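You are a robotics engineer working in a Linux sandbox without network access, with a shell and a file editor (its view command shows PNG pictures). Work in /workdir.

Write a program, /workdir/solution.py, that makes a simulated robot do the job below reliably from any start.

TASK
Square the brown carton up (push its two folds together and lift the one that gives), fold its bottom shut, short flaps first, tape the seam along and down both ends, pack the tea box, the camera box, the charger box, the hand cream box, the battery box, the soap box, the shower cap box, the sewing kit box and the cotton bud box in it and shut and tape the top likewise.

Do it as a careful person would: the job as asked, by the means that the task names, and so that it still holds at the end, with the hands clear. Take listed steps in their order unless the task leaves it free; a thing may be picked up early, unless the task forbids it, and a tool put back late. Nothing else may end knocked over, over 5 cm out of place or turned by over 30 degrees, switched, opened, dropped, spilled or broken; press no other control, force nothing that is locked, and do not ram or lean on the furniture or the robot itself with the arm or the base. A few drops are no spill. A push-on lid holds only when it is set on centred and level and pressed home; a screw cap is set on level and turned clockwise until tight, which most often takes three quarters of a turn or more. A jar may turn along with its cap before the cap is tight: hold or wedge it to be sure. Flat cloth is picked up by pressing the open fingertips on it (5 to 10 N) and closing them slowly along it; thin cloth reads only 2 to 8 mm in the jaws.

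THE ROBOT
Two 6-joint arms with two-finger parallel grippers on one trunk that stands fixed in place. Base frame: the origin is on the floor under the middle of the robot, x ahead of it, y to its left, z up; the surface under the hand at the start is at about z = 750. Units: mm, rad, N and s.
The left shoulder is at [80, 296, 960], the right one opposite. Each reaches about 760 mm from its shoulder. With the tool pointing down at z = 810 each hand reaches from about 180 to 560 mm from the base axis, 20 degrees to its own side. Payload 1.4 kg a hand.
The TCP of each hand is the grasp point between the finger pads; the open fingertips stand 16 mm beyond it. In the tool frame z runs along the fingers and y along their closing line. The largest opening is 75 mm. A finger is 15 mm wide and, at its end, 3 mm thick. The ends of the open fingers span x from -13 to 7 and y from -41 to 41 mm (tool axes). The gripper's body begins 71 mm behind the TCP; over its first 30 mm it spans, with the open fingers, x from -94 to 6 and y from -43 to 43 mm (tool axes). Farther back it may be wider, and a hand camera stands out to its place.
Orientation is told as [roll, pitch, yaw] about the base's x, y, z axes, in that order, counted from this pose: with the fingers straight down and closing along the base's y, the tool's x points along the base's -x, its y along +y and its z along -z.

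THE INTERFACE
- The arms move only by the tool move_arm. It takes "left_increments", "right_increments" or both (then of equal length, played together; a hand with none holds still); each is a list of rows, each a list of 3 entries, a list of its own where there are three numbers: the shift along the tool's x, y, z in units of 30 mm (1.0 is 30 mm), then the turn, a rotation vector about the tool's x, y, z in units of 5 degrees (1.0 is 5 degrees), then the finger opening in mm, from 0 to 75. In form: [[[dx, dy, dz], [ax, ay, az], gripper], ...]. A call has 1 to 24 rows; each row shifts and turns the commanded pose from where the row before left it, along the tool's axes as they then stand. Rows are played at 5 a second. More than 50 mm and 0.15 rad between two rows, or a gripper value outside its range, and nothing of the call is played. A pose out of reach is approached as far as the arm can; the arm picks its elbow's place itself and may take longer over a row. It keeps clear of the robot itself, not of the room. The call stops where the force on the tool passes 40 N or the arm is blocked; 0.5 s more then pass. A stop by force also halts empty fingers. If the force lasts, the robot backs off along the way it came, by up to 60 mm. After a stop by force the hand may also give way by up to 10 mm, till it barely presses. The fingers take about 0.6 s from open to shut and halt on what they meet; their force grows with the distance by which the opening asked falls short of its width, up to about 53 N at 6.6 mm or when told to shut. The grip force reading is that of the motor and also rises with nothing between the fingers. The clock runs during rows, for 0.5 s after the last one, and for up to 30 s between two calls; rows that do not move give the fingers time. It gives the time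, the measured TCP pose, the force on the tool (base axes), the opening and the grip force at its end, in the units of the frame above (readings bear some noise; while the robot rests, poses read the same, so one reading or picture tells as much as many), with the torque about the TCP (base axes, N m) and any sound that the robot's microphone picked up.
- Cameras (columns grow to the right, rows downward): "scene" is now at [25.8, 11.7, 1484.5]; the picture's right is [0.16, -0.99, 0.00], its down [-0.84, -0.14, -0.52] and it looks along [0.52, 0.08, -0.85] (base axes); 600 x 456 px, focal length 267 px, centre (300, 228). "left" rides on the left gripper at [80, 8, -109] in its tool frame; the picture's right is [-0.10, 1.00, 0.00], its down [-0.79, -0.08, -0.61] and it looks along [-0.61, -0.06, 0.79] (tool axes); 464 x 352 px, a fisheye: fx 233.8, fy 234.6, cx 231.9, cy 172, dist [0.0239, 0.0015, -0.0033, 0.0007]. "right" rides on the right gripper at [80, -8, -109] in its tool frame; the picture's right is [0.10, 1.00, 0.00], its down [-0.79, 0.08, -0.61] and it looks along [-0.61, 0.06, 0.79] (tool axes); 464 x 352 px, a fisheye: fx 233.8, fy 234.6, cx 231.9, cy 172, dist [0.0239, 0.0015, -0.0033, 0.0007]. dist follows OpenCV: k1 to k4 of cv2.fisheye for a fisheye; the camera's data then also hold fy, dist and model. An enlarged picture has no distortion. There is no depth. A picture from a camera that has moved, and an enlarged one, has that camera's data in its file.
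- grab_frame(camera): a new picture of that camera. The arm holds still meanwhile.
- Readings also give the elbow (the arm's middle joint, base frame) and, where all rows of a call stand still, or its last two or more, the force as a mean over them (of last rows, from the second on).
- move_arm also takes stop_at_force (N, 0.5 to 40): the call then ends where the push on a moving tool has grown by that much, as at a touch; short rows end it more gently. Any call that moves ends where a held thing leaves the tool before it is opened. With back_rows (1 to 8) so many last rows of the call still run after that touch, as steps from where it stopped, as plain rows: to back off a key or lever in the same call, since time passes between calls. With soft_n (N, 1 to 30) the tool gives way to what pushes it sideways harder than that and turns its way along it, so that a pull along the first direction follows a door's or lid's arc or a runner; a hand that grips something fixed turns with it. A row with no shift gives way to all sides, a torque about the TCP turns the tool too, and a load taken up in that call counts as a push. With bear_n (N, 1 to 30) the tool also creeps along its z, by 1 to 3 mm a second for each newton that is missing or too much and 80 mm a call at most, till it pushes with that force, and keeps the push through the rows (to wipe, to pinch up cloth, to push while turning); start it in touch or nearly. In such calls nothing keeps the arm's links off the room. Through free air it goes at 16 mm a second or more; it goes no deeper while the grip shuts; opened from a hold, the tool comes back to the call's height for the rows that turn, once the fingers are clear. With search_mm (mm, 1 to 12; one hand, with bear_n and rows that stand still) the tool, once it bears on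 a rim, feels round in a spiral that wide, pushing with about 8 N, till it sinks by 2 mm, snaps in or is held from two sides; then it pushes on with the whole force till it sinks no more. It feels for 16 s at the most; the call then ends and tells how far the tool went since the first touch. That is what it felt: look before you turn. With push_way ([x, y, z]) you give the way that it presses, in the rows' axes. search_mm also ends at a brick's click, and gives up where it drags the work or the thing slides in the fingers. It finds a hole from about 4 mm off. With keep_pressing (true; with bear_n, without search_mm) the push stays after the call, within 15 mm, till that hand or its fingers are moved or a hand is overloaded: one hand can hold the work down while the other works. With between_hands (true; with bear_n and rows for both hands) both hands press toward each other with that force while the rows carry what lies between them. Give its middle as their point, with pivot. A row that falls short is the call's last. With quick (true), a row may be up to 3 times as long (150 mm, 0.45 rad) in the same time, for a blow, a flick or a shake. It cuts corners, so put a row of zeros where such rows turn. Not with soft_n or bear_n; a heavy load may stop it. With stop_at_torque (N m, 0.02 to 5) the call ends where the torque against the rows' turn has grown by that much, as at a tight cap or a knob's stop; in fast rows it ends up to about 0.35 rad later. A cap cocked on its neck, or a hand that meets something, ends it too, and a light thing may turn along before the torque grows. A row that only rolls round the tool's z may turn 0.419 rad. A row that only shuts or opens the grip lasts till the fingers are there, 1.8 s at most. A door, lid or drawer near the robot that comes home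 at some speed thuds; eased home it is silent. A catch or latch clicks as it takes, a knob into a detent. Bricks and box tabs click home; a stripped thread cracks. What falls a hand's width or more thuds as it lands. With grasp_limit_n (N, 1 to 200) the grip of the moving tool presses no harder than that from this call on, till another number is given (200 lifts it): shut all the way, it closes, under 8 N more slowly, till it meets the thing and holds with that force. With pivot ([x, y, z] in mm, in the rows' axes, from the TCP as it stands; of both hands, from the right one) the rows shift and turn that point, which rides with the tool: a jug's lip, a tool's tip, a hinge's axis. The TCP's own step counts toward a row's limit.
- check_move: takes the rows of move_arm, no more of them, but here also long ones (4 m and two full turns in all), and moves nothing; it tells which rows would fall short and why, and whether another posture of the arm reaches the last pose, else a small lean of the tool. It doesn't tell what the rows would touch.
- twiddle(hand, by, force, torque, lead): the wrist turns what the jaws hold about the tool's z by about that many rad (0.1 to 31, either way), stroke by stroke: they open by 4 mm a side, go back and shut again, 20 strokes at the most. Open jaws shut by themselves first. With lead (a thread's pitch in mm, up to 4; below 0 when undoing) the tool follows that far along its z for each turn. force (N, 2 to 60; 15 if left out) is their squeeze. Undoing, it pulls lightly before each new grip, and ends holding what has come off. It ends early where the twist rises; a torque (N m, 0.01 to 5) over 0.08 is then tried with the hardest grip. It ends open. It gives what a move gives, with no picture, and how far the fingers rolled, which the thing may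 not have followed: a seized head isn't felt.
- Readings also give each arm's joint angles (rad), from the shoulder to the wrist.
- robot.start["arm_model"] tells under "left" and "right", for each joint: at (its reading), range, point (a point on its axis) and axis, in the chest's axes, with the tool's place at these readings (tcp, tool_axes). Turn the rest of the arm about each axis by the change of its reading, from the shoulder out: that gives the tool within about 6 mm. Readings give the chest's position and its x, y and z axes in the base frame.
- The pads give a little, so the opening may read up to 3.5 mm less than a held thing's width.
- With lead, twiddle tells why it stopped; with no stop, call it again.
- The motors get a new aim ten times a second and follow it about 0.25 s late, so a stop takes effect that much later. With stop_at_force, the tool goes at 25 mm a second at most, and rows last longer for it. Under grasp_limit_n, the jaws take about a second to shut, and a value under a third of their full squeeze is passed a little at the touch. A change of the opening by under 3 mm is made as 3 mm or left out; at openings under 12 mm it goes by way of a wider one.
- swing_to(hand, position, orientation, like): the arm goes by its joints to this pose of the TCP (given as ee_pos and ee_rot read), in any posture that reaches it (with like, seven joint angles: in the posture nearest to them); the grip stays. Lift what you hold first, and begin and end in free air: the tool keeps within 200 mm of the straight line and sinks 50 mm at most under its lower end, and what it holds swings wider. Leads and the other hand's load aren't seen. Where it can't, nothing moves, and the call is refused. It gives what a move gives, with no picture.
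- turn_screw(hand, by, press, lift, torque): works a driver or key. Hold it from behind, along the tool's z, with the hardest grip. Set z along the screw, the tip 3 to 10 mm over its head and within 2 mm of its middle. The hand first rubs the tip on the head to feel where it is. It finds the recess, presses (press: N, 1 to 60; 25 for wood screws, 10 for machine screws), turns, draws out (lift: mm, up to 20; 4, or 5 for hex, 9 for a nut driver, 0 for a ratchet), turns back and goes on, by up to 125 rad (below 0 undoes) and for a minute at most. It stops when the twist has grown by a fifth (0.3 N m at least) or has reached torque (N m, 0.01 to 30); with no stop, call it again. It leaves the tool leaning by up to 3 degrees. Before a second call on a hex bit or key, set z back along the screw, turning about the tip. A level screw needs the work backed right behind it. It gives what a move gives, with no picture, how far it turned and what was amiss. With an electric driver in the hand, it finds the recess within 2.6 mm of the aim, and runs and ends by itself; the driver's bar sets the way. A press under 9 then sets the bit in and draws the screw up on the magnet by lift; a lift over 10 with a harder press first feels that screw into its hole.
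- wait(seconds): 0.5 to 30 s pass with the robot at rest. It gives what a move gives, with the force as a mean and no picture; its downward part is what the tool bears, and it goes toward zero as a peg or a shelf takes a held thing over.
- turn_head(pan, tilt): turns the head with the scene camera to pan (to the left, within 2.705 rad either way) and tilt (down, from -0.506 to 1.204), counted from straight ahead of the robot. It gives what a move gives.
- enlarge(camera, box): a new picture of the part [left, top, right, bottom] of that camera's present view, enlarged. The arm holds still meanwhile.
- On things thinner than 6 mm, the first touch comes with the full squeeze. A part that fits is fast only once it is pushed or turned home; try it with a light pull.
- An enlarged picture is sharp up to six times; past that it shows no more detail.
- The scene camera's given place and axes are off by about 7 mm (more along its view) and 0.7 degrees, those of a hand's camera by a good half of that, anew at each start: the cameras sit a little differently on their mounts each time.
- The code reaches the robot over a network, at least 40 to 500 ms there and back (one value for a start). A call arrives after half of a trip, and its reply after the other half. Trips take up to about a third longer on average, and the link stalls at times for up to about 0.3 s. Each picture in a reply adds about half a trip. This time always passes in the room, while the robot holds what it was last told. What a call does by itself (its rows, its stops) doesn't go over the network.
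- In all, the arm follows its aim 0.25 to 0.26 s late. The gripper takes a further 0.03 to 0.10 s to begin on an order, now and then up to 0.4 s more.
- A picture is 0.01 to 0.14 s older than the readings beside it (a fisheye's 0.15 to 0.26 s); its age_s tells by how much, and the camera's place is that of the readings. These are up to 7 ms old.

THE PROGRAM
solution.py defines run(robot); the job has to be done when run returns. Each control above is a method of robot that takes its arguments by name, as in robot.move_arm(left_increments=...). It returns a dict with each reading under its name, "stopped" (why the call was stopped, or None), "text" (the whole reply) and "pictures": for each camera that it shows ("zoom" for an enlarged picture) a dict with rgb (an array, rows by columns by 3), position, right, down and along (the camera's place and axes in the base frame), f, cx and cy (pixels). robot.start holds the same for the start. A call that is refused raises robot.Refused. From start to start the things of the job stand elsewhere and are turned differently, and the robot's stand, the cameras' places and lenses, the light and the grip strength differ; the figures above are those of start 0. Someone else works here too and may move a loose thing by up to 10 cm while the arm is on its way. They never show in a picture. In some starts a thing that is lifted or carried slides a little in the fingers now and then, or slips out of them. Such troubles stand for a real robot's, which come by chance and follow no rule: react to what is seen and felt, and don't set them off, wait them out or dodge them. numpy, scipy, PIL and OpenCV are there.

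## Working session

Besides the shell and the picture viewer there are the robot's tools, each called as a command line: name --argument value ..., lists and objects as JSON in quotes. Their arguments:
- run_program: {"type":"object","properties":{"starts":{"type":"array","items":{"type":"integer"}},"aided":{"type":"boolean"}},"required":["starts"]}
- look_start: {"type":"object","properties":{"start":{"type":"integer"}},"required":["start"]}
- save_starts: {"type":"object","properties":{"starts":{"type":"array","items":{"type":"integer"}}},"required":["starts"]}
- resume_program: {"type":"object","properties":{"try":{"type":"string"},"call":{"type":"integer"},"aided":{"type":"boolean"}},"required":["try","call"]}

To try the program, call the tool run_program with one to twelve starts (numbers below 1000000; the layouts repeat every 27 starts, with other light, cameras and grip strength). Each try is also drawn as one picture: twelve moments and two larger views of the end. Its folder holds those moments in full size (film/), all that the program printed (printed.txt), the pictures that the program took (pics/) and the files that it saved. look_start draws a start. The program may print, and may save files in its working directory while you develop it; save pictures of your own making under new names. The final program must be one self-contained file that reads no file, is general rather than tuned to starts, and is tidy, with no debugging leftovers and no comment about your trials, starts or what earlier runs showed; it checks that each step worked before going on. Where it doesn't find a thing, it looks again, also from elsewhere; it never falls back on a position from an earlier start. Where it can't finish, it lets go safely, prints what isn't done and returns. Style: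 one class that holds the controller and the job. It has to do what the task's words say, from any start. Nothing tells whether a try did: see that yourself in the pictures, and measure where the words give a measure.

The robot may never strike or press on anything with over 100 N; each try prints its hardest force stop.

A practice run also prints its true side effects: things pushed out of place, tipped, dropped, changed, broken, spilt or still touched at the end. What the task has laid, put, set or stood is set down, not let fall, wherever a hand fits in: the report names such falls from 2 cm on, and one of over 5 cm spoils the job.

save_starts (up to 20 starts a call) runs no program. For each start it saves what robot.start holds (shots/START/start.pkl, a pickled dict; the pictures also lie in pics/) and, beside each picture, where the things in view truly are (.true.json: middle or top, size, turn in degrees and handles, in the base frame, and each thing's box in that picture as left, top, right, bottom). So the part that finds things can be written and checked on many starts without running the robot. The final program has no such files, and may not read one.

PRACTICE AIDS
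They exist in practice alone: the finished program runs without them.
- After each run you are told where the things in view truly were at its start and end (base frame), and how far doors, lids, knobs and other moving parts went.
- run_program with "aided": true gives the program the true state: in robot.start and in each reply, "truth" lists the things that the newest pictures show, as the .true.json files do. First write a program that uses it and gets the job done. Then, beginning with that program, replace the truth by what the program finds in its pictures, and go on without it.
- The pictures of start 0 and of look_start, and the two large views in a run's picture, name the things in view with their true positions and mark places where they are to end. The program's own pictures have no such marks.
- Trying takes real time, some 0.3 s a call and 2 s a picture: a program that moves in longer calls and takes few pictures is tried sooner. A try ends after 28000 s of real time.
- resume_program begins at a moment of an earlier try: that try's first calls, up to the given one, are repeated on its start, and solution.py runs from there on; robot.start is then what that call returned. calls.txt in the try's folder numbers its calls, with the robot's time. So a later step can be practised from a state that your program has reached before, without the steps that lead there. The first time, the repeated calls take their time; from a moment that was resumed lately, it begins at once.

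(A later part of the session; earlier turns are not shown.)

View /workdir/tmp/a.png

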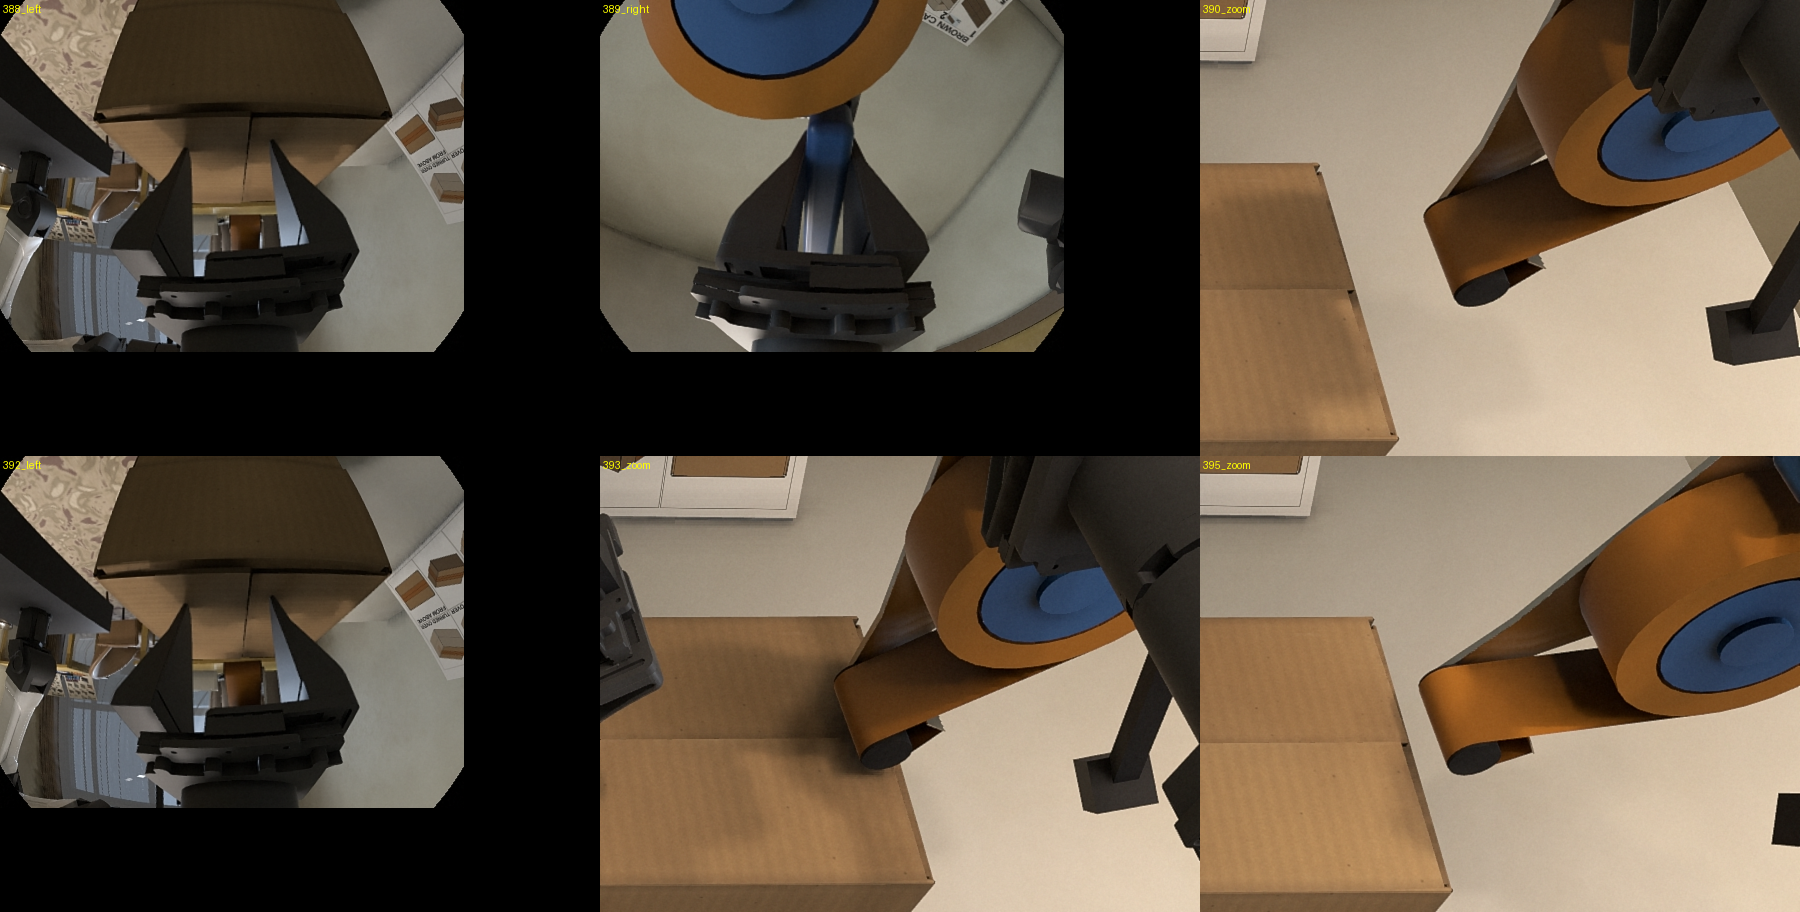

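```bash
cd /workdir && ls && wc -l src/*.py
```

```text
dev
dry.py
last.sh
lg.sh
mont.py
pics
runs
shots
show.sh
solution.py
src
start0
tmp
  189 src/a_head.py
  173 src/a_vision.py
   98 src/a_wcarton.py
   31 src/a_xgun.py
  189 src/b_motion.py
  179 src/c_look.py
  434 src/d_job.py
  228 src/e_boxes.py
 1521 total
```

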